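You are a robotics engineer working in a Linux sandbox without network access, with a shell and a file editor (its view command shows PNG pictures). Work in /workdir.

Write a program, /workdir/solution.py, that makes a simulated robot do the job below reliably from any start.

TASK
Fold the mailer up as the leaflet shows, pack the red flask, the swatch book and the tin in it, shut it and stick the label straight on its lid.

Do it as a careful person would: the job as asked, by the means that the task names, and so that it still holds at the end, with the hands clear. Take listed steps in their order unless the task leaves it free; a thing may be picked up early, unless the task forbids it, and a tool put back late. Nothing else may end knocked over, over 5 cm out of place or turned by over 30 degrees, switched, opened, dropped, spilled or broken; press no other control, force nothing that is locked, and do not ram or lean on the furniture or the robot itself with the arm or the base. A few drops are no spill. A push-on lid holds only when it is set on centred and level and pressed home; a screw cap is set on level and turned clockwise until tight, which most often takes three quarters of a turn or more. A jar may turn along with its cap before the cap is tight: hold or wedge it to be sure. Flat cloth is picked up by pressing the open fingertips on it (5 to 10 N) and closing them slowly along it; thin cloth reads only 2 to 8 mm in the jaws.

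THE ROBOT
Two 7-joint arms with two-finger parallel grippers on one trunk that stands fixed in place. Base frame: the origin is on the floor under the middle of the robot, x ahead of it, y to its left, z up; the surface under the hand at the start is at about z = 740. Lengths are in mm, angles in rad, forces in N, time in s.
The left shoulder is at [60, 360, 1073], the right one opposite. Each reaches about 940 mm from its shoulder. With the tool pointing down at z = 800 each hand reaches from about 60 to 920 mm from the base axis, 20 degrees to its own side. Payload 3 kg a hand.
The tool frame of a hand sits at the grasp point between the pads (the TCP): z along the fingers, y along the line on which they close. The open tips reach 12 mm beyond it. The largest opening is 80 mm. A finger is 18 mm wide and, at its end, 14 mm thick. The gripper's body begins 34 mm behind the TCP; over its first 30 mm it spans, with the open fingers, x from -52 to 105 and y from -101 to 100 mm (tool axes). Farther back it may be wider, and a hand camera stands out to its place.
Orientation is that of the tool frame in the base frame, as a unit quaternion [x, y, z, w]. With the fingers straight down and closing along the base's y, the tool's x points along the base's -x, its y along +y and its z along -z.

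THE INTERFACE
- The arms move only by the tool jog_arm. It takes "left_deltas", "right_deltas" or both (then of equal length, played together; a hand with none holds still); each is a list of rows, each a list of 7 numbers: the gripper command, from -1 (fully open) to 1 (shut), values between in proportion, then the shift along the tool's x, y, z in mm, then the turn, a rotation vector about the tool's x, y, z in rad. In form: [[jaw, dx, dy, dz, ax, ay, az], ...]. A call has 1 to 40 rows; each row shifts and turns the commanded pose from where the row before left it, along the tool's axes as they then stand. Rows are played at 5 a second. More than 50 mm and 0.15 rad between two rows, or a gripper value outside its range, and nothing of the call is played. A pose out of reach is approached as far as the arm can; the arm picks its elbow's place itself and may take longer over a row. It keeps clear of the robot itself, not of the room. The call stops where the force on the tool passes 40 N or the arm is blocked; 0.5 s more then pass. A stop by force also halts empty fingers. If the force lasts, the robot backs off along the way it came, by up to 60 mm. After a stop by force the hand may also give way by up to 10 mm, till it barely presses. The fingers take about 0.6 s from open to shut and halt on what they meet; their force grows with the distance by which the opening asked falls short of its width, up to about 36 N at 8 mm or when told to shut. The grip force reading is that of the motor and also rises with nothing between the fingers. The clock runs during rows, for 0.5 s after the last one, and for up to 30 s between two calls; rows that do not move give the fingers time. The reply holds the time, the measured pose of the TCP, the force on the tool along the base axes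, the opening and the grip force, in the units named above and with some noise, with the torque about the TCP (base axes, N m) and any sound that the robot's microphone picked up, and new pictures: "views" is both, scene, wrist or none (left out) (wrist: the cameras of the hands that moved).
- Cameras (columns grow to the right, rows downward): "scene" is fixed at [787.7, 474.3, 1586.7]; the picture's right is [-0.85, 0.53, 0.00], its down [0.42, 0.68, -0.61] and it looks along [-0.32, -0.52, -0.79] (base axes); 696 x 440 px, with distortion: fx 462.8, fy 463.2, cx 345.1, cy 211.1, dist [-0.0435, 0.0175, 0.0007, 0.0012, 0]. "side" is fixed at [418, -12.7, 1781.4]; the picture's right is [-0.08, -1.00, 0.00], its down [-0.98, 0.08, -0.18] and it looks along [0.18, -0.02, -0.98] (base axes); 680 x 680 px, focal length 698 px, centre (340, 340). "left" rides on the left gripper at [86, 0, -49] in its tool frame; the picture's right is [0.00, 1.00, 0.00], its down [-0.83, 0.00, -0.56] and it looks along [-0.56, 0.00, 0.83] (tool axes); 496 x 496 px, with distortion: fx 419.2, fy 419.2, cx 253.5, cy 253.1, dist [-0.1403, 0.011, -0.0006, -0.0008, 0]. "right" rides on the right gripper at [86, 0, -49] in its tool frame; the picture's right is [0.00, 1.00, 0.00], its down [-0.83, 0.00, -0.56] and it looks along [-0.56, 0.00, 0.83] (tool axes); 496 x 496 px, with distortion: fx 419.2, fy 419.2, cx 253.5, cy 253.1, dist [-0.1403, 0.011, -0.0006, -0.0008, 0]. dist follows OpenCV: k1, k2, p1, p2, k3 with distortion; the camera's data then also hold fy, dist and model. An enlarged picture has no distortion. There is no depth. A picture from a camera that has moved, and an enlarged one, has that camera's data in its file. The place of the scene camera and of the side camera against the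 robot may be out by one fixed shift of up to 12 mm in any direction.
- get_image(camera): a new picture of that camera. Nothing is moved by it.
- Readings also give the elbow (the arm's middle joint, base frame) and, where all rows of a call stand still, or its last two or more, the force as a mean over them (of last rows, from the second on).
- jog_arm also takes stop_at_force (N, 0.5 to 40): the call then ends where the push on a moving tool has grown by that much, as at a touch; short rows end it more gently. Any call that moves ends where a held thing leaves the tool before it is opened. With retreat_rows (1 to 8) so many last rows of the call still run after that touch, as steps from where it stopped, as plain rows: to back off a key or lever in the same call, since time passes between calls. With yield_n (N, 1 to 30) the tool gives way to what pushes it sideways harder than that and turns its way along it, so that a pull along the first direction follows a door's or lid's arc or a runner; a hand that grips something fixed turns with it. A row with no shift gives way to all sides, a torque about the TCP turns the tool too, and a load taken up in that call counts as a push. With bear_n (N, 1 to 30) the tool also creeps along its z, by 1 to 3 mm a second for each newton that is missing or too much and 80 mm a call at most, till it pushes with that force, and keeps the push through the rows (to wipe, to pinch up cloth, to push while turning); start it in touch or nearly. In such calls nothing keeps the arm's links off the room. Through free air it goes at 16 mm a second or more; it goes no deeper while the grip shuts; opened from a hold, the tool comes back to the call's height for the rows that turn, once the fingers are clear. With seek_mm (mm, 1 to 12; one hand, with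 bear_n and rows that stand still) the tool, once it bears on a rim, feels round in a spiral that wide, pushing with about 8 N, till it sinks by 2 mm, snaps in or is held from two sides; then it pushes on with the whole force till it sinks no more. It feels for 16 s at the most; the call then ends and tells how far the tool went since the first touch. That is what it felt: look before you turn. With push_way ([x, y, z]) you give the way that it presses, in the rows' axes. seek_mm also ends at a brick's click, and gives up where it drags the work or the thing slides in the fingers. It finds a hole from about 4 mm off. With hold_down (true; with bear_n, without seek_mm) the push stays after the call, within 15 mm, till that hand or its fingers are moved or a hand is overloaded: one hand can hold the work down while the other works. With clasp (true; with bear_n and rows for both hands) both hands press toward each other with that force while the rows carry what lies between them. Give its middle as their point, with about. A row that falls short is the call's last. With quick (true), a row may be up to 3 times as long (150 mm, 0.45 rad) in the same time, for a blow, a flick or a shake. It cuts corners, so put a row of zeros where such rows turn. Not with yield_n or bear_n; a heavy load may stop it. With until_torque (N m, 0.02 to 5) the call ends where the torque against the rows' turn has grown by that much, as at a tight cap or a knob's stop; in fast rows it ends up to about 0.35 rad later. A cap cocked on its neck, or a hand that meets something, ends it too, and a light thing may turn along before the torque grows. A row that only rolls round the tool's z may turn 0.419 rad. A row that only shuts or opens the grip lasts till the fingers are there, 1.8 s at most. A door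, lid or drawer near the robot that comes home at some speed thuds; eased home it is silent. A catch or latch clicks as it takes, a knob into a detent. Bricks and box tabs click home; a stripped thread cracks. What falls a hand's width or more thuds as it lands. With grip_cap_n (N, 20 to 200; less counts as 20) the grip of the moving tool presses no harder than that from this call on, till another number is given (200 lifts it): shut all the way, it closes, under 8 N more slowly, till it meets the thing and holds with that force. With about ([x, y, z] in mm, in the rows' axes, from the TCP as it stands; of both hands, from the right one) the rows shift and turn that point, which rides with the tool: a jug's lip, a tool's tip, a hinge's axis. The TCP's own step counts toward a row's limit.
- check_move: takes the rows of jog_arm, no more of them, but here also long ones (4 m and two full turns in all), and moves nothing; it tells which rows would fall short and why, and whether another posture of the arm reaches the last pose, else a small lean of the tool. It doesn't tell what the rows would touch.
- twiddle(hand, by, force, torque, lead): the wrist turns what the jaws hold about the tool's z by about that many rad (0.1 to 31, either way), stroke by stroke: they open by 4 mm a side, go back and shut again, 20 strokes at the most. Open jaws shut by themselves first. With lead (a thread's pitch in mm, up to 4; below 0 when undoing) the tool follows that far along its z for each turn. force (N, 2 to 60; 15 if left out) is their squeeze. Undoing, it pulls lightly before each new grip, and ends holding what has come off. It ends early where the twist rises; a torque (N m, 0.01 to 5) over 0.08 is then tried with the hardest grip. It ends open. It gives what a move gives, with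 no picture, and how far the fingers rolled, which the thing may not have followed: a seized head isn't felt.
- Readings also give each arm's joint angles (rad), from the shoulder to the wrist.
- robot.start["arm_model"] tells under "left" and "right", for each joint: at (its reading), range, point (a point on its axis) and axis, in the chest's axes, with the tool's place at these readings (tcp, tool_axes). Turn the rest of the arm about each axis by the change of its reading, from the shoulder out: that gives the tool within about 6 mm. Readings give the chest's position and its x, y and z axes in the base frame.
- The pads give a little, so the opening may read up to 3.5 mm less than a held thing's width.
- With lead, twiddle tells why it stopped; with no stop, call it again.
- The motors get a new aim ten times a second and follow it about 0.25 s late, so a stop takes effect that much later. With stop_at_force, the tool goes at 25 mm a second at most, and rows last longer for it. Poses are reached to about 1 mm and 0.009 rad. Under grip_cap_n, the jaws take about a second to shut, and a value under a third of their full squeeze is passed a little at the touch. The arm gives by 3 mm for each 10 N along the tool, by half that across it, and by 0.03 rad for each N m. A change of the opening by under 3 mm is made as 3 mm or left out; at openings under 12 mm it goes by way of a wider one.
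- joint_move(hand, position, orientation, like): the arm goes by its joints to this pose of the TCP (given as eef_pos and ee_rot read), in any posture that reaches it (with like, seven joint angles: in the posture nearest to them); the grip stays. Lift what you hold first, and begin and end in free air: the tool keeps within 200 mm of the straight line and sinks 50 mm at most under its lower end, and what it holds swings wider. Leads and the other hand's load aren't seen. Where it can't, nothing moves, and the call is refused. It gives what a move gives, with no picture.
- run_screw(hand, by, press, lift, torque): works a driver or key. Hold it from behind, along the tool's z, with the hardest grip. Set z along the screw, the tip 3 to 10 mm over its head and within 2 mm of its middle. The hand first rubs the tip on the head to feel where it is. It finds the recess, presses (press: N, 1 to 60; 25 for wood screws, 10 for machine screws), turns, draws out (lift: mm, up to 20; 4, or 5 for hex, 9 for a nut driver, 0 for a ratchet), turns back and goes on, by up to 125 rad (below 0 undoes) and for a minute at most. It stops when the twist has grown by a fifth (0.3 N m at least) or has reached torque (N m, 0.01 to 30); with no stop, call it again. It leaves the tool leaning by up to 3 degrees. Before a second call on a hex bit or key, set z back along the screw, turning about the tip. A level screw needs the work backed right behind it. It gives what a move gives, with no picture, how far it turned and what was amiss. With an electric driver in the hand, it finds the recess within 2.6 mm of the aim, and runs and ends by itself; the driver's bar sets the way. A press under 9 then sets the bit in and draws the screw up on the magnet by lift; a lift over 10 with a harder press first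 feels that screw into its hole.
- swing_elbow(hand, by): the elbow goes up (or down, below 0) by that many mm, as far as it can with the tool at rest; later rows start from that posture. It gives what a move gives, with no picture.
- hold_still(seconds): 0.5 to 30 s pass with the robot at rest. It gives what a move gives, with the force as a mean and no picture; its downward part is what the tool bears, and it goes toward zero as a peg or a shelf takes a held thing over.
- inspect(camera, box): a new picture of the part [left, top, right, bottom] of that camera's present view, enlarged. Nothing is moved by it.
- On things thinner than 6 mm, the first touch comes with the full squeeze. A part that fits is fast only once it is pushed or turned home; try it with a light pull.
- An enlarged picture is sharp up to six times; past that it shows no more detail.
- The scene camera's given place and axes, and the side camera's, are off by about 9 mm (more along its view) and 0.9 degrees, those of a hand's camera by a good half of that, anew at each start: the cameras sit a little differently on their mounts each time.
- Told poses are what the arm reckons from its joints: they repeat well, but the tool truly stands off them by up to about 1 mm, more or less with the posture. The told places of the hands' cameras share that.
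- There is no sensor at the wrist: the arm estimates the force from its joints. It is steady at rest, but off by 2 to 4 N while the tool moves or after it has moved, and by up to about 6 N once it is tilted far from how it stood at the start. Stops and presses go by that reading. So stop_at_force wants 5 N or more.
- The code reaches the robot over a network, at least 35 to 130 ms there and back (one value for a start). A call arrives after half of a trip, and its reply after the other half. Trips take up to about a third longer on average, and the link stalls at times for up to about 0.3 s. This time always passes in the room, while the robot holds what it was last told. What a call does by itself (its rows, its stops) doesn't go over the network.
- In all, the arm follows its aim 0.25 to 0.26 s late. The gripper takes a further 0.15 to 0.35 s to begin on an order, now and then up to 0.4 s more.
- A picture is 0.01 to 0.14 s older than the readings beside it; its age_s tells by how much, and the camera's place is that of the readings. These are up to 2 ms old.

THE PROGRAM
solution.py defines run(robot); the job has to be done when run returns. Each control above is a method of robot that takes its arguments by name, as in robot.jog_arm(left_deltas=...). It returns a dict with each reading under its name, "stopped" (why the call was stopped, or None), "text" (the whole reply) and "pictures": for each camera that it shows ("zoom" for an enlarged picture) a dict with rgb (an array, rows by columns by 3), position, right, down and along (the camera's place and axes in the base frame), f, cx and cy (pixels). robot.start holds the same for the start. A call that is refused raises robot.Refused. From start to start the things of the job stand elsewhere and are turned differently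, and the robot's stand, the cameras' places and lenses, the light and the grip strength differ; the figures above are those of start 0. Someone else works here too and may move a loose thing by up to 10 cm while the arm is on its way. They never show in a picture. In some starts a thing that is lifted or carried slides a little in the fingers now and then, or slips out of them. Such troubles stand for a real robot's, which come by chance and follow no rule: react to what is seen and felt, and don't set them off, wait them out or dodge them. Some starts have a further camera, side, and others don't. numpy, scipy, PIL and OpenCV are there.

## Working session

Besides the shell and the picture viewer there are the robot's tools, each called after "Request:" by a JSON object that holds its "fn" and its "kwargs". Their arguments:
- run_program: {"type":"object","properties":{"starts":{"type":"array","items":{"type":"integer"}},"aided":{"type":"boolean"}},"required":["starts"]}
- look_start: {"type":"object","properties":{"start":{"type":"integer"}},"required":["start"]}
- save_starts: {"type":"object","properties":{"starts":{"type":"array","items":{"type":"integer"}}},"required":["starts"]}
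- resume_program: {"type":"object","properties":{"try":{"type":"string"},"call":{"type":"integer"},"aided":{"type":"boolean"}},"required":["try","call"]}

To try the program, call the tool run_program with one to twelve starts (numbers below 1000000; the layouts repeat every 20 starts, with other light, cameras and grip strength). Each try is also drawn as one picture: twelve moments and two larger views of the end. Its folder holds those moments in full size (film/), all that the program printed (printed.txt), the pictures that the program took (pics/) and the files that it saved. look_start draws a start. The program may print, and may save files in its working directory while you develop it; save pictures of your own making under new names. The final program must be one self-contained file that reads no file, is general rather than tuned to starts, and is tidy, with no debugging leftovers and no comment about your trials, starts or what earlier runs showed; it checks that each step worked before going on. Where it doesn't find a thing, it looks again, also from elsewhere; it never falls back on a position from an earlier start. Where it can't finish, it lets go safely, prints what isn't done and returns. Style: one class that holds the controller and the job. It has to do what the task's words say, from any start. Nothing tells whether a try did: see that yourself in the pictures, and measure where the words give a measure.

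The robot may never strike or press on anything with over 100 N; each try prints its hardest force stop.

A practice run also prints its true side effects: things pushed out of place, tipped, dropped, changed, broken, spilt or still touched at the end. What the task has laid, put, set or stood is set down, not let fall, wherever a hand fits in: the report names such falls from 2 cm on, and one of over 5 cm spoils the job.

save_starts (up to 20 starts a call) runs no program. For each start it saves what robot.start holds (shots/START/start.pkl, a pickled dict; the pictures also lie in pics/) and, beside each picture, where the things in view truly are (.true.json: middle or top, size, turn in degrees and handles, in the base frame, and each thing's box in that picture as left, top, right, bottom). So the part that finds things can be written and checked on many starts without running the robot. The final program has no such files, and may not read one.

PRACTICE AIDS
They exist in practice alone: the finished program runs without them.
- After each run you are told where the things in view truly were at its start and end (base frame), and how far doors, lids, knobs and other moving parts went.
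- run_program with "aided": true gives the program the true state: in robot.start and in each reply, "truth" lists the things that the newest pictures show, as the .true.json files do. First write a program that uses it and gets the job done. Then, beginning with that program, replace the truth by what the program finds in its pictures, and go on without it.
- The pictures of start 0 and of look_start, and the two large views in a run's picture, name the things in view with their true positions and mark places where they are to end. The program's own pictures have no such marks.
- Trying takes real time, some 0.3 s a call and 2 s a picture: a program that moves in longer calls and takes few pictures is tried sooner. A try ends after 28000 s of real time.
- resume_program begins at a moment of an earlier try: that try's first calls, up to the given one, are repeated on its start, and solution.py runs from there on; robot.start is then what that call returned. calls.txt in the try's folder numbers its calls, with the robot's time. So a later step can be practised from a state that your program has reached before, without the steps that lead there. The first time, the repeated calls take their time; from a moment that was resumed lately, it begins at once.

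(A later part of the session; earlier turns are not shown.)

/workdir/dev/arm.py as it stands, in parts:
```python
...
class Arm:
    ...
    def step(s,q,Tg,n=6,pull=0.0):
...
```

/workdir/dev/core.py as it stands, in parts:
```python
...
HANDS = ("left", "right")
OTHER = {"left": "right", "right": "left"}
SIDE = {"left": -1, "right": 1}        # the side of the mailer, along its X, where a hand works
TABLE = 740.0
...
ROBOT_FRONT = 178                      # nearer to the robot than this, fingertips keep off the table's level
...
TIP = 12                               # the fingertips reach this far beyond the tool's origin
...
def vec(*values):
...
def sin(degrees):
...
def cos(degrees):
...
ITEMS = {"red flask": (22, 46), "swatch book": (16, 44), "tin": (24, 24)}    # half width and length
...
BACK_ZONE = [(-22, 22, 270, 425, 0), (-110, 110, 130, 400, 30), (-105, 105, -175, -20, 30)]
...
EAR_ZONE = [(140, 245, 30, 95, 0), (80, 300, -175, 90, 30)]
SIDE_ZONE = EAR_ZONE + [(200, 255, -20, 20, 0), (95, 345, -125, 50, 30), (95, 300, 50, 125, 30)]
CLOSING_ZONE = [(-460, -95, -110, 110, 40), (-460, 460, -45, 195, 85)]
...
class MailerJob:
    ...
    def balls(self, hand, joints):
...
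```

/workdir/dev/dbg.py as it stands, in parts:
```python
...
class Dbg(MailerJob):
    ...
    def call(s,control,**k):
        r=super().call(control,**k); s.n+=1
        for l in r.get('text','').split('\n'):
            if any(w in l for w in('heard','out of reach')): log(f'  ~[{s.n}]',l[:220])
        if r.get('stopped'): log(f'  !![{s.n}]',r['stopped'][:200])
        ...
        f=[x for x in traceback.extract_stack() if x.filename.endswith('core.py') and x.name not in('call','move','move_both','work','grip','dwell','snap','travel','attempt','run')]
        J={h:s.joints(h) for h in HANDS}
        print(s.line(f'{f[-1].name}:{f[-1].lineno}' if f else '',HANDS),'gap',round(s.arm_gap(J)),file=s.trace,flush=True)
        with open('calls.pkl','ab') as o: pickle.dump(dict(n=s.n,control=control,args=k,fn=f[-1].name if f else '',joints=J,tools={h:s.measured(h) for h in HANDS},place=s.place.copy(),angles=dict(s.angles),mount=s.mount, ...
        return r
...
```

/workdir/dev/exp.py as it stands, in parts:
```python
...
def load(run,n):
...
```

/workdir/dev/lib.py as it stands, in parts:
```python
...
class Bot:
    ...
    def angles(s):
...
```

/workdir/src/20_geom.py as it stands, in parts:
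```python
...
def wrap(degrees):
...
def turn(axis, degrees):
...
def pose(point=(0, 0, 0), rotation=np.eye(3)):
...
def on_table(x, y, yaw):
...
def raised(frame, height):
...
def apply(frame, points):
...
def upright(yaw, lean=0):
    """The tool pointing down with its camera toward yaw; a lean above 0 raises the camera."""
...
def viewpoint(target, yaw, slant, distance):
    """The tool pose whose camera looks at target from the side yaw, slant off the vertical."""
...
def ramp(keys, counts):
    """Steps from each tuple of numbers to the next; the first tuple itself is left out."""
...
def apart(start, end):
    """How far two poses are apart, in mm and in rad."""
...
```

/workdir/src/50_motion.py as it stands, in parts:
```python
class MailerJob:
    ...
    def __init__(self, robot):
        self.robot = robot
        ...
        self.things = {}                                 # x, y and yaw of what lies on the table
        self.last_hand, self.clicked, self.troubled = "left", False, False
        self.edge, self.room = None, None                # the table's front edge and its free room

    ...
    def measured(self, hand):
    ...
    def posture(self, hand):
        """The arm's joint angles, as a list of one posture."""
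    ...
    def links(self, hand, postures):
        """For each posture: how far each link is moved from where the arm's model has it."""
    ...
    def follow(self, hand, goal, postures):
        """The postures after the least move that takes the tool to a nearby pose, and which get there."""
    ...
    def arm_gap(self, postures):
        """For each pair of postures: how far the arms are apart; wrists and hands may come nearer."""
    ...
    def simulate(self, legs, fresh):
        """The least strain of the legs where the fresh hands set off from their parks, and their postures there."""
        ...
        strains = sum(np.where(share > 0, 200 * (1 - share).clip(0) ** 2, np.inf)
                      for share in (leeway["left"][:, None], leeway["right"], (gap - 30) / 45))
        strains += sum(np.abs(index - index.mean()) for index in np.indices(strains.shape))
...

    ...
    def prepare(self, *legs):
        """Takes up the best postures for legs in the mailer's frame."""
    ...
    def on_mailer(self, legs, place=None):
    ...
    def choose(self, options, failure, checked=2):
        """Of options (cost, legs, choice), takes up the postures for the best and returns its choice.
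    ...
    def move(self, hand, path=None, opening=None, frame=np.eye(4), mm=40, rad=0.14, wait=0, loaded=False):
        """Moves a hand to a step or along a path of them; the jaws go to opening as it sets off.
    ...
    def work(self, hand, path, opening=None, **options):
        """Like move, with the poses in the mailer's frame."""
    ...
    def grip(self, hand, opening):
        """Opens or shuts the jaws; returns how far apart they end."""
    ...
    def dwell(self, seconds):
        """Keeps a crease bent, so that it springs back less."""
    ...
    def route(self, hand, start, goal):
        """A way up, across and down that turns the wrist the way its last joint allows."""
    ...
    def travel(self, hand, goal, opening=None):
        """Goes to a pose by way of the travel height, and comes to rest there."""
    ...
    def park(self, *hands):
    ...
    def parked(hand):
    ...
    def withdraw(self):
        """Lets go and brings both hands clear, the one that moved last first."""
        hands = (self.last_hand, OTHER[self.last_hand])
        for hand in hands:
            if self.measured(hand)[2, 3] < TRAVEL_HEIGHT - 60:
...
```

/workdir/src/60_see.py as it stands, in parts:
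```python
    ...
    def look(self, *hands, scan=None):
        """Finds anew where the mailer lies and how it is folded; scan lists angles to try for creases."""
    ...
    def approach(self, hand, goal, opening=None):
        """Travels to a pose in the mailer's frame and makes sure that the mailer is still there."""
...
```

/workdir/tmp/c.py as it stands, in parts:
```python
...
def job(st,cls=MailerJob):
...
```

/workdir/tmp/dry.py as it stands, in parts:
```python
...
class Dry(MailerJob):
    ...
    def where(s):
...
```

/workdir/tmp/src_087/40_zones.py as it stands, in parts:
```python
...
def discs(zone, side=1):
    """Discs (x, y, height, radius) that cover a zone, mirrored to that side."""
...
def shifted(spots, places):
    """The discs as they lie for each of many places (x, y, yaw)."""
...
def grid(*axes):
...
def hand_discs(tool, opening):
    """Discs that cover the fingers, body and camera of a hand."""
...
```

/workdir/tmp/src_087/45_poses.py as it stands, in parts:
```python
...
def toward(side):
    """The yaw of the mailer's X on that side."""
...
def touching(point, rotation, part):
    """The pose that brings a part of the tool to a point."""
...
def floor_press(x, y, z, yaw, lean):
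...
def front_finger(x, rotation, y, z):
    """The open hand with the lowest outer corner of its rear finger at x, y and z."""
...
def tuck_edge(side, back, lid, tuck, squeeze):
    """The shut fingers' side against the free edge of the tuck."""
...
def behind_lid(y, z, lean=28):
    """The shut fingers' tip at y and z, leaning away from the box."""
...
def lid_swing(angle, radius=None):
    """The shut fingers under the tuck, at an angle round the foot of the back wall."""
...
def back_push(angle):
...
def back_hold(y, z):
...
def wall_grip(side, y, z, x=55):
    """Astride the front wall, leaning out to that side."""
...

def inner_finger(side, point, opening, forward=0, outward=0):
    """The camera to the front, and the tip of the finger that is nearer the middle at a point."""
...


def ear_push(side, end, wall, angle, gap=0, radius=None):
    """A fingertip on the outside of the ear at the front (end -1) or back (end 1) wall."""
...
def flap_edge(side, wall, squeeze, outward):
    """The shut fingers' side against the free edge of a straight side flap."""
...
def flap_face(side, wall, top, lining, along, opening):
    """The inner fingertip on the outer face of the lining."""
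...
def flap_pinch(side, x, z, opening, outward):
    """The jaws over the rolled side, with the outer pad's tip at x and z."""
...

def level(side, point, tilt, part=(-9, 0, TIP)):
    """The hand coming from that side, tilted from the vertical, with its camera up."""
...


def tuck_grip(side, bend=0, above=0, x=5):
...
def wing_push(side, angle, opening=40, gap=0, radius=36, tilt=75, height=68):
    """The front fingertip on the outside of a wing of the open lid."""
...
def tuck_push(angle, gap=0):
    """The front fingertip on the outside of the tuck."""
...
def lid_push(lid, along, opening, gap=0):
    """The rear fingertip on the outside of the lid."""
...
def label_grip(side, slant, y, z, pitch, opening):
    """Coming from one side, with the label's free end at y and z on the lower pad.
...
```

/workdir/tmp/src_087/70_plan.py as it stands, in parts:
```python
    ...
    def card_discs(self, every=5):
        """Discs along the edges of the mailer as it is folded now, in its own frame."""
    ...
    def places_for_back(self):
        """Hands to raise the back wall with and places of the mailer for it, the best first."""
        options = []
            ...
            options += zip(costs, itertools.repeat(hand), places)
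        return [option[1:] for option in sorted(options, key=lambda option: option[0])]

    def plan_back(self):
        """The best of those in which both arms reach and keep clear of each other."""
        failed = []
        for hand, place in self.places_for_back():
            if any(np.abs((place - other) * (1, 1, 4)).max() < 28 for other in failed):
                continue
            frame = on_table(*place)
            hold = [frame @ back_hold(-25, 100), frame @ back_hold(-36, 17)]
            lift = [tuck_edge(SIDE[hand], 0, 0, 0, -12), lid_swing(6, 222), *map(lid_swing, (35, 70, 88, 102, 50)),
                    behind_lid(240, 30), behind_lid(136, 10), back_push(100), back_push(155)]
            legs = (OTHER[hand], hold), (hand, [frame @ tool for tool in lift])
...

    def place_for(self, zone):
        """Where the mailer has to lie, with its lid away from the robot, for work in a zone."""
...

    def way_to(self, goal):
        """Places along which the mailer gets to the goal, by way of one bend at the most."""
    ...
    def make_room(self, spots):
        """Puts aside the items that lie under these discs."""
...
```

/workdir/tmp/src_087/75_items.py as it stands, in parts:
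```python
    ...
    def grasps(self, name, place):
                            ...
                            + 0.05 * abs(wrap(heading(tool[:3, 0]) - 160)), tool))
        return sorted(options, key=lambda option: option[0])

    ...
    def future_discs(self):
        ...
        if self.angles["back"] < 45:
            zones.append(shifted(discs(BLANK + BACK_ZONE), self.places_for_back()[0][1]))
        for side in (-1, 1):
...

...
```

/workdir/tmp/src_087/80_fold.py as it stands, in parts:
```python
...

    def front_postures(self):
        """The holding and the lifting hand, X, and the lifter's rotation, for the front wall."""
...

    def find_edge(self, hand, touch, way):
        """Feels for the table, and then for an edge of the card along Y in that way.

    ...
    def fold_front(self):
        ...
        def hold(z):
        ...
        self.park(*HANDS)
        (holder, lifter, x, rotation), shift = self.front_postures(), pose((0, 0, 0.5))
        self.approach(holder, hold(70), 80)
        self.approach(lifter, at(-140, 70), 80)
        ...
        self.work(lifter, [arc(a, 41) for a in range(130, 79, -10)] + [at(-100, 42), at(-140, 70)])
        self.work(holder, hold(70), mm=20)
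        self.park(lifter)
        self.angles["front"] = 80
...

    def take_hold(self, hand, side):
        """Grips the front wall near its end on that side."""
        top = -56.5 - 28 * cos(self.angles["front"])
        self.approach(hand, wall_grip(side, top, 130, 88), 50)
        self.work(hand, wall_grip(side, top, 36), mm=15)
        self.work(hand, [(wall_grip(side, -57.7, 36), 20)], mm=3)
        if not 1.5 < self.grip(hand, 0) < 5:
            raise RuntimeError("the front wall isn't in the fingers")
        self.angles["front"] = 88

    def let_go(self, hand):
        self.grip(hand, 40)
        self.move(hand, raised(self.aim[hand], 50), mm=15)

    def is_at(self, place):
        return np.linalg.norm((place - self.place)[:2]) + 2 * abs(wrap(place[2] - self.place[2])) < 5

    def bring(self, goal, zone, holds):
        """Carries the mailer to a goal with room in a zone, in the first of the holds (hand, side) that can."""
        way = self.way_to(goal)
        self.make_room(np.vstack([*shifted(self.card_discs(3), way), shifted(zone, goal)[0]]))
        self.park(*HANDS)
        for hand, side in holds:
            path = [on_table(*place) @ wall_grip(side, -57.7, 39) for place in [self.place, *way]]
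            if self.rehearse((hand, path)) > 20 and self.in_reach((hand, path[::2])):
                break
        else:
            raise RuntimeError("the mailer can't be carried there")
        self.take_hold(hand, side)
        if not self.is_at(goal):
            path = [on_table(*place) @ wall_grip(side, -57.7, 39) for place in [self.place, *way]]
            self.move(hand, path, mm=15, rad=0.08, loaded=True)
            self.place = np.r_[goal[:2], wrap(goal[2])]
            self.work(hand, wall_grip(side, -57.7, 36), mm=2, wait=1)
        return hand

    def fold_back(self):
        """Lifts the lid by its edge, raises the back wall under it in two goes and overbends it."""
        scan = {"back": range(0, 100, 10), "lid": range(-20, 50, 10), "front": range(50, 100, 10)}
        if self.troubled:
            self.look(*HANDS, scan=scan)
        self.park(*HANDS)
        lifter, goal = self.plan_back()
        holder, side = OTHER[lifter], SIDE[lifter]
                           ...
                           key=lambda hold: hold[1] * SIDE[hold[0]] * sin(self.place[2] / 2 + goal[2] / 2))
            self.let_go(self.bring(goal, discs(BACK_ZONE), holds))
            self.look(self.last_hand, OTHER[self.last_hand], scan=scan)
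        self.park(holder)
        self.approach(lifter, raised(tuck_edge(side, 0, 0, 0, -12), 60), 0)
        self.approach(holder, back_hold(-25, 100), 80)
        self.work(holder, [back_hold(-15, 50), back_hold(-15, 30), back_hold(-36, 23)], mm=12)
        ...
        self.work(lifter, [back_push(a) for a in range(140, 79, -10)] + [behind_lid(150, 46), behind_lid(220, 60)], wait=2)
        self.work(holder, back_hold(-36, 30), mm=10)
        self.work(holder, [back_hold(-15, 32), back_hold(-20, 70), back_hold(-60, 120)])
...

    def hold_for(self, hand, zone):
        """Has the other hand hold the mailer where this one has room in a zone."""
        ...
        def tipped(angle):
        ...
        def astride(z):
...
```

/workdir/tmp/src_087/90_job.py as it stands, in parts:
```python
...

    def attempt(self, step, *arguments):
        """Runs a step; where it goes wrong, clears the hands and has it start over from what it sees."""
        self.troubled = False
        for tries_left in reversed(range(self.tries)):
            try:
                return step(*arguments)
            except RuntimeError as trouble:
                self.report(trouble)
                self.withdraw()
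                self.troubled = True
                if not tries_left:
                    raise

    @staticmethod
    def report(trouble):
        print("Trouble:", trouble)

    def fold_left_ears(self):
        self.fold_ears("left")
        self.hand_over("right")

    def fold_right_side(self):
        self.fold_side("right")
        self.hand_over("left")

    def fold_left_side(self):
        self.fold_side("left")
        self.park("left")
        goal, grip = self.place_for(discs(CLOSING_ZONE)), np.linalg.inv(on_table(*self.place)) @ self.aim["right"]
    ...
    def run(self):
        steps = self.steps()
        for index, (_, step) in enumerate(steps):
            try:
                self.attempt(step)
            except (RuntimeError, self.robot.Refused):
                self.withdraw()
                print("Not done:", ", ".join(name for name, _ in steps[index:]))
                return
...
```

```bash
cd /workdir; python - <<'E'
p='src/45_poses.py'; s=open(p).read()
s=s.replace('''def inner_finger(''','''def tipped(side, angle):
    """How the box moves as it is tipped onto that side."""
    hinge = vec(side * 93, 0, 1.5)
    return raised(touching(hinge, turn("y", side * angle), hinge), min(2.5, angle / 2))


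def inner_finger(''')
s=s.replace('''def level(''','''def astride(side, z):
    return pose((side * 89.2, 0, z), upright(-90))


def level(''')
s+='''

# Legs: a hand and the main poses that it goes through in a piece of work.

def back_legs(lifter):
    return [(OTHER[lifter], [back_hold(-25, 100), back_hold(-36, 17)]),
            (lifter, [tuck_edge(SIDE[lifter], 0, 0, 0, -12), lid_swing(6, 222), *map(lid_swing, (35, 70, 88, 102, 50)),
                      behind_lid(240, 30), behind_lid(136, 10), back_push(100), back_push(155)])]


def ear_leg(hand):
    return hand, [ear_push(SIDE[hand], end, 80, angle) for end in (-1, 1) for angle in (0, 70, 140, 70)]


def tipping_leg(hand):
    return OTHER[hand], [tipped(SIDE[hand], a) @ wall_grip(-SIDE[hand], -57.7, 36) for a in (0, 30, 62, 30, 0)]


def side_leg(hand):
    side = SIDE[hand]
    return hand, [flap_edge(side, 22, -14, 15), flap_edge(side, 70, 3, 22), flap_pinch(side, 102, 46, 56, 22),
                  flap_pinch(side, 97, 27, 28, -8), astride(side, 25)]


def wing_legs(hand):
    side = SIDE[hand]
    return [(OTHER[hand], [tuck_grip(-side)]),
            (hand, [wing_push(side, 0, gap=15, radius=110, tilt=45, height=110), wing_push(side, 0, gap=15),
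                    wing_push(side, 80), wing_push(side, 161, 14.4)])]
'''
open(p,'w').write(s)

p='src/70_plan.py'; s=open(p).read()
a=s.index('    def plan_back'); b=s.index('    def place_for')
s=s[:a]+'''    def plan_back(self):
        """The best of those in which both arms reach and keep clear of each other."""
        options, tried = [], np.full((1, 3), np.inf)
        for cost, hand, place in self.places_for_back()[:3000]:
            if np.abs((place - tried) * (1, 1, 4)).max(axis=1).min() > 28:
                options.append((cost, self.on_mailer(back_legs(hand), place), (hand, place)))
                tried = np.vstack([tried, place])
        return self.choose(options[:60], "there is no place for raising the back wall")

'''+s[b:]
s=s.replace('''"""Hands to raise the back wall with and places of the mailer for it, the best first."""''','''"""Costs, hands and places of the mailer for raising the back wall, the best first."""''')
s=s.replace("return [option[1:] for option in sorted(options, key=lambda option: option[0])]","return sorted(options, key=lambda option: option[0])")
open(p,'w').write(s)
p='src/75_items.py'; s=open(p).read()
s=s.replace("self.places_for_back()[0][1]","self.places_for_back()[0][2]")
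open(p,'w').write(s)

p='src/80_fold.py'; s=open(p).read()
a=s.index('    def front_postures'); b=s.index('    def find_edge')
s=s[:a]+'''    def plan_front(self):
        """The lifting hand, the X where both hands work, and the lifter's rotation, for the front wall."""
        options = []
        for lean, tilt, lifter, x, side in itertools.product((0, 12, -12), (2, 7), HANDS, (28, -28), (1, -1)):
            rotation = turn("x", -tilt) @ upright(toward(side), lean)
            legs = (_, hold), (_, lift) = self.on_mailer([
                (OTHER[lifter], [floor_press(x, 46, z, 90, 30) for z in (70, 17)]),
                (lifter, [front_finger(x, rotation, y, z)
                          for y, z in ((-140, 70), (-118, 0), (-89, 42), (-56, 41), (-26, 27))])])
            if tilt > 5 or apply(lift[1], grid((-9, 9), (-54, 54), (TIP,)))[:, 0].min() > ROBOT_FRONT:
                crowding = sum(self.crowding(hand_discs(tool, 80)) for tool in (hold[1], lift[1]))
                options.append((2 * abs(lean) + 6 * tilt + crowding / 5, legs, (lifter, x, rotation)))
        return self.choose(options, "the front wall is out of reach")

'''+s[b:]
s=s.replace('''        (holder, lifter, x, rotation), shift = self.front_postures(), pose((0, 0, 0.5))
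''','''        lifter, x, rotation = self.plan_front()
        holder, shift = OTHER[lifter], pose((0, 0, 0.5))
''')
s=s.replace('''        self.work(holder, hold(70), mm=20)
''','''        self.work(holder, hold(22), mm=3)
        self.work(holder, hold(70), mm=20)
''')
a=s.index('    def take_hold'); b=s.index('    def fold_back')
s=s[:a]+'''    def take_hold(self, hand, side):
        """Grips the front wall near its end on that side."""
        top = -56.5 - 28 * cos(self.angles["front"])
        self.approach(hand, wall_grip(side, top, 130, 88), 50)
        self.work(hand, wall_grip(side, top, 36), mm=15)
        self.work(hand, [(wall_grip(side, -57.7, 36), 20)], mm=3)
        if not 1.5 < self.grip(hand, 0) < 5:
            raise RuntimeError("the front wall isn't in the fingers")
        self.holder, self.angles["front"] = hand, 88

    def let_go(self, scan):
        """Lets go of the mailer and looks at it, where it was held or there was trouble."""
        if self.holder:
            self.grip(self.holder, 40)
            self.move(self.holder, raised(self.aim[self.holder], 50), mm=15)
        if self.holder or self.troubled:
            self.holder = None
            self.look(self.last_hand, OTHER[self.last_hand], scan=scan)

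    def is_at(self, place):
        return np.linalg.norm((place - self.place)[:2]) + 2 * abs(wrap(place[2] - self.place[2])) < 5

    def bring(self, goal, zone, holds, then=()):
        """Carries the mailer to a goal with room in a zone, and keeps hold of it for the legs that come then.

        holds lists the hands and the sides that may be gripped.
        """
        def carried(side, places):
            return [on_table(*place) @ wall_grip(side, -57.7, 39) for place in [self.place, *places]]

        way = self.way_to(goal)
        self.make_room(np.vstack([*shifted(self.card_discs(3), way), shifted(zone, goal)[0]]))
        self.park(*HANDS)
        hand, side = self.choose([(10 * rank, [(hand, carried(side, way[1::3])), *self.on_mailer(then, goal)], (hand, side))
                                  for rank, (hand, side) in enumerate(holds)], "the mailer can't be carried there", 1)
        self.take_hold(hand, side)
        if not self.is_at(goal):
            self.move(hand, carried(side, way), mm=15, rad=0.08, loaded=True)
            self.place = np.r_[goal[:2], wrap(goal[2])]
            self.work(hand, wall_grip(side, -57.7, 36), mm=2, wait=1)

'''+s[b:]
s=s.replace('''        if self.troubled:
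            self.look(*HANDS, scan=scan)
        self.park(*HANDS)
        lifter, goal = self.plan_back()''','''        self.let_go(scan)
        self.park(*HANDS)
        lifter, goal = self.plan_back()''')
s=s.replace('''            self.let_go(self.bring(goal, discs(BACK_ZONE), holds))
            self.look(self.last_hand, OTHER[self.last_hand], scan=scan)
        self.park(holder)
''','''            self.bring(goal, discs(BACK_ZONE), holds)
            self.let_go(scan)
        self.park(*HANDS)
        self.prepare(*back_legs(lifter))
''')
s=s.replace("self.work(holder, back_hold(-36, 30), mm=10)","self.work(holder, back_hold(-36, 30), mm=4)")
a=s.index('    def hold_for'); 
s=s[:a]+'''    def hold_for(self, hand, zone, legs):
        """Has the other hand hold the mailer where this one has room in a zone."""
        spots = discs(zone, SIDE[hand])
        self.bring(self.place_for(spots, legs), spots, [(OTHER[hand], -SIDE[hand])], legs)

    def fold_ear(self, hand, end):
        side, name = SIDE[hand], "back" if end > 0 else "front"
        radius = 66 if end > 0 else 42

        def push(angle, **options):
            return ear_push(side, end, self.angles[name], angle, **options)[0]

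        start = push(0, gap=6, radius=radius)
        if self.aim[hand][2, 3] > TABLE + 120:
            self.travel(hand, on_table(*self.place) @ raised(start, 50), 80)
        self.work(hand, [raised(start, 50), start], mm=30)
        self.work(hand, [push(0, gap=6)] + [push(a) for a in np.linspace(0, 140, 21)], mm=10, wait=2)
        self.dwell(8)
        self.work(hand, [push(a) for a in np.linspace(140, 65, 7)] + [push(65, gap=12), raised(push(65, gap=12), 50)])
        self.angles[f"{hand} {name} ear"] = 82

    def fold_ears(self, hand):
        """Folds in both ears on a hand's side of the mailer, which the other hand holds."""
        ears = {f"{hand} front ear": -1, f"{hand} back ear": 1}
        for _ in range(3):
            self.look(hand, scan={ear: range(0, 91, 15) for ear in ears})
            open_ears = [end for ear, end in ears.items() if self.angles[ear] < 55]
            if not open_ears:
                return
            self.prepare(ear_leg(hand))
            for end in open_ears:
                self.fold_ear(hand, end)
        raise RuntimeError(f"the {hand} ears aren't in")

    def fold_left_ears(self):
        self.let_go({"left front ear": range(0, 91, 15), "left back ear": range(0, 91, 15)})
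        self.hold_for("left", EAR_ZONE, [ear_leg("left")])
        self.fold_ears("left")

    def roll_over(self, hand):
        """Tips the box onto the side flap of this hand, which breaks that flap's first crease."""
        holder, side = OTHER[hand], SIDE[hand]
        held = np.linalg.inv(on_table(*self.place)) @ self.aim[holder]
        self.park(hand)
        self.work(holder, [tipped(side, a) @ held for a in np.linspace(0, 62, 16)[1:]], wait=15, loaded=True)
        self.angles[hand + " wall"] = 24
        self.work(holder, [tipped(side, a) @ held for a in (*np.linspace(62, 4, 15), 2, 1, 0)], wait=2, loaded=True)

    def raise_side(self, hand):
        """Raises the outer wall, and bends the lining over the ears."""
        side, wall = SIDE[hand], np.clip(self.angles[hand + " wall"], 18, 55)
        self.travel(hand, on_table(*self.place) @ inner_finger(side, (235, 0, 130), 0)[0], 0)
        self.work(hand, flap_edge(side, wall - 2, -14, 15), mm=25)
        keys = ramp([(wall - 2, -14, 15), (wall, 2, 18), (wall + 15, 3, 22), (70, 3, 22)], (4, 5, 7))
        self.work(hand, [flap_edge(side, *key) for key in keys], wait=1)
        keys = ramp([(70, 3, 3, 35, 0), (90, 8, 6, 35, 20), (90, 25, 8, 35, 56), (90, 58, 8, 38, 56)], (5, 6, 6))
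        self.work(hand, [flap_face(side, *key) for key in keys[:11]], mm=8, wait=2)
        self.work(hand, [flap_face(side, *key) for key in keys[11:]], mm=8, wait=2)
        self.work(hand, flap_pinch(side, 102, 46, 56, 22), mm=3, rad=0.06, wait=1)

    def catch_side(self, hand):
        """Gathers a side that was rolled before and has sprung open."""
        side = SIDE[hand]
        x = 105 + 30 * cos(self.angles[hand + " wall"]) / sin(max(self.angles[hand + " wall"], 25))
        self.travel(hand, on_table(*self.place) @ flap_pinch(side, x + 20, 120, 80, 22)[0], 80)
        self.work(hand, flap_pinch(side, x + 10, 34, 80, 22), mm=12)
        self.work(hand, flap_pinch(side, 98, 38, 80, 22), mm=4, wait=1)

    def latch(self, hand):
        """Rolls the lining down inside, squeezes the side and keeps the palm on it until its tabs click."""
        side = SIDE[hand]
        for key in ((98, 36, 48, 20), (96, 34, 42, 8), (96.5, 31, 34, -4), (97, 27, 28, -8),
                    (96.5, 24, 22, -5), (95.5, 22, 16, -1), (94.5, 21, 11, 3), (94, 21, 8, 4)):
            self.work(hand, flap_pinch(side, *key), mm=3, rad=0.06, wait=1)
        self.work(hand, astride(side, 30), 7.5, wait=4)
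        for _ in range(14):
            if self.clicked:
                break
            self.work(hand, astride(side, self.measured(hand)[2, 3] - TABLE - 10), mm=1.6, wait=6)
        self.work(hand, astride(side, 30), mm=4)
        self.grip(hand, 34)

    def fold_side(self, hand):
        """Folds in the ears on a hand's side, and rolls the side over them."""
        wall, top, lining = (f"{hand} {part}" for part in ("wall", "top", "lining"))
        scan = {wall: range(0, 91, 10), top: range(0, 91, 15), lining: range(0, 121, 15)} if self.troubled else {}
        self.let_go(scan)
        self.hold_for(hand, SIDE_ZONE + CLOSING_ZONE * (hand == "left"), [tipping_leg(hand), ear_leg(hand), side_leg(hand)])
        if self.angles[wall] < 15:
            self.fold_ears(hand)
            self.roll_over(hand)
        self.look(hand, scan=scan or {wall: range(10, 50, 10)})
        self.prepare(side_leg(hand))
        self.clicked = False
        if self.angles[top] + self.angles[lining] < 50:
            self.raise_side(hand)
        else:
            self.catch_side(hand)
        self.angles.update({wall: 50, top: 40, lining: 70})
        for _ in range(3):
            if not self.clicked:
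                self.latch(hand)
        self.work(hand, astride(SIDE[hand], 110), mm=25)
        if not self.clicked:
            raise RuntimeError(f"the {hand} side didn't latch")
        self.angles.update({wall: 90, top: 82, lining: 97, "back": 88, hand + " front ear": 90, hand + " back ear": 90})
'''
open(p,'w').write(s)

p='src/50_motion.py'; s=open(p).read()
s=s.replace('''        self.last_hand, self.clicked, self.troubled = "left", False, False
''','''        self.last_hand, self.holder = "left", None       # the hand that moved last, and that holds the mailer
        self.clicked, self.troubled = False, False
''')
s=s.replace('''        hands = (self.last_hand, OTHER[self.last_hand])
''','''        hands, self.holder = (self.last_hand, OTHER[self.last_hand]), None
''')
open(p,'w').write(s)

p='src/90_job.py'; s=open(p).read()
a=s.index('    def attempt'); b=s.index('    def run')
s=s[:a]+'''    def attempt(self, step, *arguments):
        """Runs a step; where it goes wrong, clears the hands and has it start over from what it sees."""
        troubled, self.troubled = self.troubled, False
        for tries_left in reversed(range(self.tries)):
            try:
                step(*arguments)
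                break
            except RuntimeError as trouble:
                self.report(trouble)
                self.withdraw()
                self.troubled = True
                if not tries_left:
                    raise
        self.troubled = troubled

    @staticmethod
    def report(trouble):
        print("Trouble:", trouble)

    def steps(self):
        return [("finding the things", self.survey), ("the front wall", self.fold_front),
                ("the back wall", self.fold_back), ("the left ears", self.fold_left_ears),
                ("the right side", self.fold_side, "right"), ("the left side", self.fold_side, "left"),
                ("the right wing", self.fold_right_wing), ("the left wing and the tuck", self.fold_left_wing_and_tuck),
                *(("packing the " + name, self.pack, name) for name in ITEMS),
                ("shutting the lid", self.shut), ("the label", self.stick_label)]

'''+s[b:]
s=s.replace("for index, (_, step) in enumerate(steps):","for index, (_, *step) in enumerate(steps):").replace("self.attempt(step)\n","self.attempt(*step)\n").replace("name for name, _ in steps[index:]","name for name, *_ in steps[index:]")
open(p,'w').write(s)
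E
sed -i 's/    def place_for(self, zone):/    def place_for(self, zone, legs=()):/' src/70_plan.py; dev/mk
cat > tmp/b1.py <<'E'
from c import *
import time
j=job(18)
def S(legs,x,y): 
    s,p=j.simulate(j.on_mailer(legs,(x,y,-90)),dict(legs)); k=''.join(h[0]+str(int(np.abs(ELBOWS-p[h]).sum(1).argmin())) for h in p)
    return f'{min(s,999):4.0f}{k:5s}'
rest=lambda x,z: level(-1, (-x, 0, z), 82)
def at(y,z,pitch,side=1,slant=50): return pose((22,-42,58.3))@label_grip(side,slant,y,z-2,pitch,0)[0]
SEQ={'lears':[('right',[wall_grip(1,-57.7,36)]),ear_leg('left')],
 'rside':[tipping_leg('right'),ear_leg('right'),side_leg('right')],'lside':[tipping_leg('left'),side_leg('left')],
 'rwing':wing_legs('right'),'lwing':wing_legs('left')+[('right',[tuck_grip(1),tuck_grip(1,72),tuck_grip(1,34,50),tuck_push(34),tuck_push(122)])],
 'shut':[('left',[rest(130,90),rest(91,58)]),('right',[lid_push(-13,99,80),lid_push(48,95,56),lid_push(90,62,56)])],
 'label':[('right',[at(21,110,40),at(21,52,40),at(12.5,22,60)]),('left',[level(-1,(-80,14,130),60),level(-1,(14,14,58),60)])]}
for n in sys.argv[1:] or SEQ:
    t=time.time(); print(n,'y=-120,-40,40,120,200')
    for x in (380,440,500,560,620): print(' ',x,*[S(SEQ[n],x,y) for y in(-120,-40,40,120,200)])
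    print(round((time.time()-t)/25,2))
E
cd tmp; python b1.py
```

```text
lears y=-120,-40,40,120,200
  380  170l5r0   105l6r0   303l5r0   999       999     
  440   40l6r0    87l6r0    96l5r0    92l0r3    97l0r3 
  500   21l6r1   127l6r0    31l5r0    14l0r3    14l0r3 
  560   15l3r1    41l3r5    17l1r0    13l0r3    13l0r3 
  620   12l3r1    12l3r5    14l0r3    13l0r3    13l0r3 
0.23
rside y=-120,-40,40,120,200
  380  999       999l0r0   999l0r0   999l0r0   999     
  440  149l3r0   999l0r0   999l0r0   999l0r0   127l0r5 
  500   70l3r0   180l4r0   999l0r0   999l0r0    94l0r3 
  560  999       189l4r0   999l0r0   999l0r0   125l0r3 
  620  999       101l5r4    94l5r5   186l6r4   176l0r2 
0.34
lside y=-120,-40,40,120,200
  380  999l0r0   999l0r0   147l0r5   133l0r4   999     
  440  999l0r0   220l0r5    71l0r5    69l0r3   999     
  500  999l0r0   175l5r5    68l4r5    68l4r4   999     
  560   87l5r6    70l5r5    69l4r5   999       999     
  620   71l5r6    70l5r5    70l4r5   999       999     
0.21
rwing y=-120,-40,40,120,200
  380   10l3r3    10l3r3    10l3r3    10l3r3    10l3r3 
  440   10l3r3    10l3r3    10l3r3    10l3r3    10l3r3 
  500   10l3r3    10l3r3    10l3r3    10l3r3    10l3r3 
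  560   10l3r3    10l3r3    10l3r3    10l3r3    10l3r3 
  620  999        14l3r3    10l3r3    10l3r3    10l3r3 
0.13
lwing y=-120,-40,40,120,200
  380   61l3r0    13l3r0    29l3r2    11l3r2    10l3r3 
  440   16l3r0    13l3r0    12l3r5    11l3r2    10l3r3 
  500   21l3r0    40l3r0    12l3r5    11l3r2    10l3r3 
  560   21l3r0   126l3r0    12l3r5    10l3r3   999     
  620   73l3r0   168l3r3    50l3r2   999       999     
0.17
shut y=-120,-40,40,120,200
  380  999        40l3r3    53l5r3    25l6r3    10l3r3 
  440   10l3r3    10l3r3    10l3r3    10l3r3    10l3r3 
  500   10l3r3    10l3r3    10l3r3    10l3r3    10l3r3 
  560   10l3r3    10l3r3    10l3r3    10l3r3    10l3r3 
  620   10l3r3    10l3r3    10l3r3    10l3r3   999     
0.11
label y=-120,-40,40,120,200
  380  999       207l4r4   999       999       999     
  440  999        99l3r5   999       999       999     
  500   61l3r4    58l3r4   133l3r3   999       999     
  560   54l3r3    54l3r3    67l3r3   135l3r3   202l3r2 
  620   57l3r3    55l3r3    54l3r3    63l3r3    92l3r3 
0.09
```

```bash
cd /workdir/tmp; cat > c.py <<'E'
import sys; sys.path.insert(0,'/workdir/dev')
from core import *
import pickle
np.set_printoptions(precision=2,suppress=True,linewidth=200)
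def calls(run,st):
    o={}
    with open(f'/workdir/runs/{run}_start{st}/calls.pkl','rb') as f:
        while True:
            try: c=pickle.load(f); o[c['n']]=c
            except EOFError: return o
def job(st,cls=MailerJob):
    class R: start=pickle.load(open(f'/workdir/shots/{st%20}/start.pkl','rb'))
    return cls(R)
def pairs(j,J,F,lim=45):
    a,b=(j.balls(h,np.reshape(J[h],(1,7)))[0] for h in HANDS); r=j.arms['left']['radii']; L=j.arms['left']['links']
    D=np.linalg.norm(a[:,None]-b,axis=2)-r[:,None]-r
    o=[]
    for p in range(2,7):
        for q in range(2,7):
            d=D[np.ix_(L==p,L==q)]
            if d.min()<lim:
                i,k=np.unravel_index(d.argmin(),d.shape); o.append((round(d.min()),p,q,apply(np.linalg.inv(F),a[L==p][i]).round().astype(int).tolist(),apply(np.linalg.inv(F),b[L==q][k]).round().astype(int).tolist()))
    return sorted(o)
E
cat > b2.py <<'E'
from c import *
for st in (18,1,7):
    C=calls('087',st); j=job(st)
    for fn in('fold_ear','roll_in','latch'):
        P=[(pairs(j,c['joints'],on_table(*c['place']),90),n) for n,c in C.items() if c['fn']==fn]
        P=[p for p in P if p[0]]
        if P: print(st,fn,min(P)[1],min(P)[0][:3])
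import re
for st in (18,5,0,13,1,7):
    C=calls('087',st); j=job(st)
    for n in re.findall(r'~\[(\d+)\].*would meet',open(f'/workdir/runs/087_start{st}/log.txt').read())[:2]:
        c=C[int(n)]; print('guard',st,n,c['fn'],pairs(j,c['joints'],on_table(*c['place']),90)[:3])
E
python b2.py
```

```text
18 fold_ear 165 [(48, 4, 4, [-139, -139, 248], [4, -146, 287]), (54, 5, 4, [-119, -22, 249], [9, -106, 268]), (57, 6, 6, [-46, -22, 104], [73, -14, 99])]
18 roll_in 266 [(17, 6, 6, [-77, -11, 95], [1, 0, 91]), (43, 5, 6, [-97, -62, 147], [0, 0, 154]), (78, 6, 5, [-77, 13, 96], [65, 0, 158])]
18 latch 276 [(33, 6, 6, [-77, -11, 95], [17, 1, 86]), (63, 5, 6, [-97, -61, 147], [23, 1, 149])]
1 fold_ear 155 [(17, 4, 4, [-30, -139, 206], [75, -178, 243]), (44, 4, 6, [-22, -139, 185], [93, -128, 153]), (45, 4, 5, [-22, -139, 185], [92, -63, 151])]
1 roll_in 230 [(23, 6, 6, [-83, 11, 95], [2, 2, 91]), (53, 5, 6, [-106, -63, 144], [0, 2, 154]), (55, 5, 4, [-125, -65, 186], [10, -109, 238])]
1 latch 243 [(37, 6, 6, [-82, 11, 96], [16, -1, 89]), (68, 5, 4, [-115, -65, 166], [28, -104, 234]), (71, 5, 6, [-106, -64, 145], [16, -1, 89])]
7 fold_ear 207 [(48, 5, 4, [-121, -81, 219], [15, -120, 265]), (60, 6, 6, [-49, -8, 94], [73, -14, 98]), (77, 6, 5, [-56, -39, 148], [91, -65, 151])]
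7 roll_in 264 [(17, 6, 6, [-75, -13, 97], [2, -1, 90]), (36, 5, 4, [-111, -65, 192], [6, -110, 237]), (42, 5, 6, [-95, -63, 149], [0, -1, 153])]
7 latch 276 [(32, 6, 6, [-75, 11, 98], [18, -1, 89]), (51, 5, 4, [-111, -65, 192], [25, -100, 234]), (63, 5, 6, [-95, -63, 149], [25, 0, 152])]
```

```bash
cd /workdir; sed -i 's|(gap - 30) / 45))|(gap - 10) / 45))|' src/50_motion.py; dev/mk; cd tmp; cat > b3.py <<'E'
from c import *
def detail(j,legs,place):
    legs=j.on_mailer(legs,place); P={h:ELBOWS for h in HANDS}; T={h:j.parked(h) for h in HANDS}
    for hand,path in legs:
        sp=np.full(7,9.); wh=np.zeros(7,int); gap=np.inf; ht=np.full(7,999.)
        for g in j.route(hand,T[hand],path[0])+path[1:]:
            P[hand],ok=j.follow(hand,g,P[hand]); T[hand]=g; a=j.arms[hand]
            lo,hi=P[hand]-a['ranges'][:,0],a['ranges'][:,1]-P[hand]; m=np.minimum(lo,hi); k=m.argmin(1); v=np.where(ok,m.min(1),-9)
            wh=np.where(v<sp,(k+1)*np.where(lo[range(7),k]<hi[range(7),k],-1,1),wh); sp=np.minimum(sp,v); gap=np.minimum(gap,j.arm_gap(P))
            ht=np.minimum(ht,(j.balls(hand,P[hand])[...,2]-a['radii'])[:,a['links']<6].min(1)-TABLE)
        print(hand,'spare',sp,wh,'h',ht.round()); print('   gap',' | '.join(' '.join(f'{v:.0f}' for v in r[[0,2,4,6]]) for r in gap[[0,2,4,6]]))
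if __name__=='__main__':
    j=job(18)
    for p in((500,80,-90),(560,40,-90)):
        print(p); detail(j,[tipping_leg('right'),ear_leg('right'),side_leg('right')],p)
    print('left'); detail(j,[tipping_leg('left'),side_leg('left')],(500,80,-90))
E
python b3.py
```

```text
(500, 80, -90)
left spare [-0.19 -0.44 -1.2   0.37  0.38  0.38  0.35] [1 1 1 4 4 4 4] h [104. 103. 104. 104. 104. 104. 104.]
   gap 276 273 255 237 | 271 271 255 175 | 258 258 255 137 | 270 270 255 172
right spare [-0.18  0.07  0.15  0.14  0.01 -0.11  0.47] [ 1 -6 -6 -6 -6  3  4] h [85. 85. 85. 85. 85. 85. 85.]
   gap 96 96 96 55 | 96 31 96 -22 | 57 12 57 -58 | 96 27 96 -26
right spare [-1.07 -0.45 -0.76 -0.97  0.45 -0.91  0.56] [ 1 -6  1  1  7  3  3] h [99. 99. 97. 99. 97. 99. 98.]
   gap 52 51 43 29 | 21 42 -29 -41 | -21 -4 -70 -75 | 15 36 -36 -48
(560, 40, -90)
left spare [-0.37 -0.59  0.5   0.5   0.5   0.51  0.34] [1 1 4 4 4 4 3] h [104. 103. 103. 104. 104. 104. 103.]
   gap 234 230 226 206 | 218 218 214 83 | 234 230 218 152 | 209 209 204 88
right spare [ 0.06 -0.03  0.22  0.23  0.16 -0.12  0.54] [ 1 -6 -6 -6 -6  3  4] h [85. 86. 85. 85. 85. 85. 85.]
   gap 96 74 96 41 | 56 -8 56 -63 | 87 -11 76 -52 | 56 -8 56 -63
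right spare [-0.24 -0.61  0.5  -0.5   0.49 -1.07  0.51] [ 1 -6 -6  1 -6  3  3] h [99. 99. 99. 99. 99. 99. 99.]
   gap 51 26 52 20 | 10 -76 -63 -75 | 36 -67 -47 -71 | 9 -74 -62 -75
left
right spare [-0.78 -0.99  0.43  0.43  0.44  0.46  0.4 ] [1 1 4 4 4 4 3] h [104. 103. 103. 104. 104. 103. 104.]
   gap 124 124 125 124 | 121 122 122 121 | 120 120 121 120 | 120 79 114 89
left spare [ 0.46 -0.26  0.46  0.46  0.46  0.44  0.52] [1 1 4 4 4 4 4] h [99. 99. 99. 99. 99. 99. 99.]
   gap 51 43 51 38 | 14 -80 1 -86 | 52 -39 35 -43 | -1 -83 -9 -82
```

```bash
cd /workdir; sed -i 's/J={h:s.joints(h) for h in HANDS}/J={h:s.posture(h) for h in HANDS}/; s/round(s.arm_gap(J))/round(s.arm_gap(J)[0,0])/; s/joints=J,/joints={h:J[h][0] for h in J},/' dev/dbg.py; cat > solution.py <<'E'
import sys; sys.path.insert(0,'/workdir/dev')
from exp import *
def run(robot):
    b=Dbg(robot); np.set_printoptions(precision=2)
    def jm(h,goal,like,tag):
        t=b.state['t']; q0=b.posture(h)[0]
        try:
            r=b.call('joint_move',hand=h,position=goal[:3,3].tolist(),orientation=Rotation.from_matrix(goal[:3,:3]).as_quat().tolist(),like=list(map(float,like)))
            Q=np.linspace(q0,b.posture(h)[0],21); T=(b.links(h,Q)[:,-1]@b.arms[h]['tool'])[:,:3,3]
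            print(tag,f"dt={b.state['t']-t:.1f} dq={np.abs(Q[-1]-q0).max():.2f}",'err',np.abs(b.posture(h)[0]-like).max().round(2),np.round(apart(b.measured(h),goal),3),'lin dev',np.linalg.norm(T-np.linspace(T[0],T[-1],21),axis=1).max().round(),'minz',T[:,2].min().round(),b.state[h+'_opening'],'|',r['text'].split('\n')[0][:150],r['stopped']); b.aim[h]=goal
        except robot.Refused as e: print(tag,'REFUSED',str(e)[:260])
    def sol(h,goal):
        P=ELBOWS
        for g in b.route(h,b.parked(h),goal): P,ok=b.follow(h,g,P)
        return P
    jm('left',b.parked('left'),ELBOWS[3],'parkL'); jm('right',b.parked('right'),ELBOWS[3],'parkR')
    jm('left',b.parked('left'),ELBOWS[0],'out'); jm('left',b.parked('left'),ELBOWS[6],'in')
    F=on_table(500,80,-90)
    g=raised(F@wall_grip(-1,-57.7,36),250); P=sol('left',g); print(P[[0,3,6]])
    jm('left',g,P[3],'hold3'); jm('left',g,P[0],'hold0')
    b.move('left',raised(g,-150),30)
    g=raised(F@ear_push(1,1,80,0)[0],250); P=sol('right',g)
    jm('right',g,P[6],'ear6'); jm('right',g,P[2],'ear2')
    g=raised(F@wall_grip(-1,-57.7,36),200); P=sol('right',g)
    jm('right',g,P[3],'clash')
    jm('right',b.parked('right'),ELBOWS[3],'parkR')
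    g=pose((880,18,900),upright(180,-20)); P=sol('right',g); b.move('left',raised(b.aim['left'],150)); jm('left',b.parked('left'),ELBOWS[3],'parkL')
    g=viewpoint((500,80,TABLE),180+125,30,440); jm('right',g,sol('right',g)[3],'look')
    g=viewpoint((500,80,TABLE),180+65,30,440); jm('right',g,sol('right',g)[3],'look')
    t=b.state['t']; b.park('right'); print('jog park',b.state['t']-t,apart(b.measured('right'),b.parked('right')))
    print(b.call('swing_elbow',hand='right',by=-60)['text'][:200],b.posture('right'))
E
```

```text
(no output)
```

Request:
{"fn": "run_program", "kwargs": {"starts": [18]}}

```text
start 18: the program ran to its end; ended at 49 s after 17 calls; force stops 0; side effects: none; picture: runs/090_start18/film.png
truly, at the start (base frame, mm): mailer middle [542.0, 18.0, 742.0], turned -149.0 degrees; red flask middle [513.0, 276.0, 749.0], turned 25.0 degrees; mailer inside top [544.0, 15.0, 743.0], turned -149.0 degrees; swatch book middle [590.0, 340.0, 748.0], turned 2.0 degrees; tin middle [415.0, 385.0, 749.0], turned -53.0 degrees; label middle [451.0, -357.0, 815.0], turned -65.0 degrees; mailer tuck flap middle [667.0, -192.0, 741.0], turned to 0.0 degrees (shut 90.0, open 0.0); mailer lid middle [627.0, -125.0, 742.0], turned to 0.0 degrees (shut 90.0, open 0.0); mailer left lid wing middle [715.0, -74.0, 742.0], turned to 0.0 degrees (shut 90.0, open 0.0); mailer right lid wing middle [540.0, -178.0, 742.0], turned to -0.0 degrees (shut 90.0, open 0.0); mailer back wall middle [585.0, -54.0, 742.0], turned to -0.1 degrees (shut 90.0, open 0.0); mailer left front ear middle [598.0, 148.0, 742.0], turned to -0.0 degrees (shut 90.0, open 0.0); label feeder middle [491.0, -338.0, 777.0], turned -65.0 degrees; mailer left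 back ear middle [683.0, 6.0, 742.0], turned to -0.0 degrees (shut 90.0, open 0.0); mailer right back ear middle [486.0, -112.0, 742.0], turned to -0.0 degrees (shut 90.0, open 0.0); mailer leaflet middle [882.0, 18.0, 873.0], turned -90.0 degrees
truly, at the end (base frame, mm): mailer middle [542.0, 18.0, 742.0], turned -149.0 degrees; red flask middle [513.0, 276.0, 749.0], turned 25.0 degrees; mailer inside top [544.0, 15.0, 743.0], turned -149.0 degrees; swatch book middle [590.0, 340.0, 748.0], turned 2.0 degrees; tin middle [415.0, 385.0, 749.0], turned -53.0 degrees; label middle [451.0, -357.0, 815.0], turned -65.0 degrees; label feeder middle [491.0, -338.0, 777.0], turned -65.0 degrees; case cover middle [463.0, 700.0, 788.0], turned -90.0 degrees; white lead middle [485.0, -695.0, 743.0]; white plug middle [614.0, -670.0, 747.0], turned -90.0 degrees; white plug middle [614.0, -720.0, 747.0], turned -90.0 degrees; mailer right lid wing middle [540.0, -178.0, 742.0], turned to -0.0 degrees (shut 90.0, open 0.0)
truly, parts that move: mailer tuck flap turns from 90 (shut) to 0 (open) degrees: 0 at the start, 0 to 0 on the way, 0 at the end; mailer lid turns from 90 (shut) to 0 (open) degrees: 0 at the start, 0 to 0 on the way, 0 at the end; mailer left lid wing turns from 90 (shut) to 0 (open) degrees: 0 at the start, 0 to 0 on the way, 0 at the end; mailer right lid wing turns from 90 (shut) to 0 (open) degrees: -0 at the start, -0 to -0 on the way, -0 at the end; mailer back wall turns from 90 (shut) to 0 (open) degrees: -0.1 at the start, -0.1 to -0.1 on the way, -0.1 at the end; mailer left front ear turns from 90 (shut) to 0 (open) degrees: -0 at the start, -0 to -0 on the way, -0 at the end; mailer left back ear turns from 90 (shut) to 0 (open) degrees: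 -0 at the start, -0 to -0 on the way, -0 at the end; mailer right back ear turns from 90 (shut) to 0 (open) degrees: -0 at the start, -0 to -0 on the way, -0 at the end
parkL dt=2.1 dq=0.33 err 0.01 [0.79 0.01] lin dev 9.0 minz 994.0 80.0 | t: 2.1 None
parkR dt=2.6 dq=0.68 err 0.02 [0.41 0.  ] lin dev 45.0 minz 1016.0 80.0 | t: 4.7 None
out dt=3.4 dq=1.12 err 0.08 [0.57 0.01] lin dev 81.0 minz 1030.0 80.0 | t: 8.1 None
in dt=4.8 dq=2.50 err 0.06 [0.28 0.  ] lin dev 215.0 minz 1030.0 80.0 | t: 12.9 None
[[ 1.85 -1.27 -1.26  2.52 -1.09  1.19 -0.33]
 [ 0.68 -0.34 -0.21  2.61  0.29  0.7  -1.31]
 [-0.58 -0.59  0.98  2.54  0.94  1.02 -1.77]]
hold3 dt=4.2 dq=2.06 err 0.01 [0.42 0.01] lin dev 57.0 minz 1026.0 80.0 | t: 17.1 None
hold0 dt=2.7 dq=1.42 err 0.04 [0.14 0.01] lin dev 111.0 minz 1026.0 80.0 | t: 19.8 None
ear6 dt=4.6 dq=1.88 err 0.04 [0.68 0.  ] lin dev 137.0 minz 1020.0 80.0 | t: 25.9 None
ear2 dt=4.0 dq=1.86 err 0.09 [0.63 0.  ] lin dev 159.0 minz 1019.0 80.0 | t: 29.9 None
clash REFUSED it found no way there; nothing moved
parkR dt=2.4 dq=1.02 err 0.01 [0.42 0.  ] lin dev 59.0 minz 1019.0 80.0 | t: 32.3 None
parkL dt=3.8 dq=1.86 err 0.01 [0.68 0.  ] lin dev 105.0 minz 1026.0 29.9 | t: 38.3 None
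look dt=2.7 dq=1.32 err 0.01 [0.45 0.  ] lin dev 69.0 minz 1030.0 80.0 | t: 41.0 None
look dt=2.4 dq=1.13 err 0.06 [0.41 0.  ] lin dev 6.0 minz 1067.0 80.0 | t: 43.4 None
jog park 3.1000000000000014 (np.float64(0.19999999999998863), np.float64(0.001999999333333611))
t: 48.5
left_eef_pos: [480.2, 500.3, 1029.5]
left_ee_rot: [0.002, 1.0, 0.0, 0.0]
left_contact_force: [-0.7, -0.4, 0.0]
left_torque: [0.16, 0.05, 0.22]
left_opening: 29.9
left_finger_force: 0.1
left_jo [[ 0.94 -0.7  -1.16  2.43 -0.7   1.15  0.22]]
```

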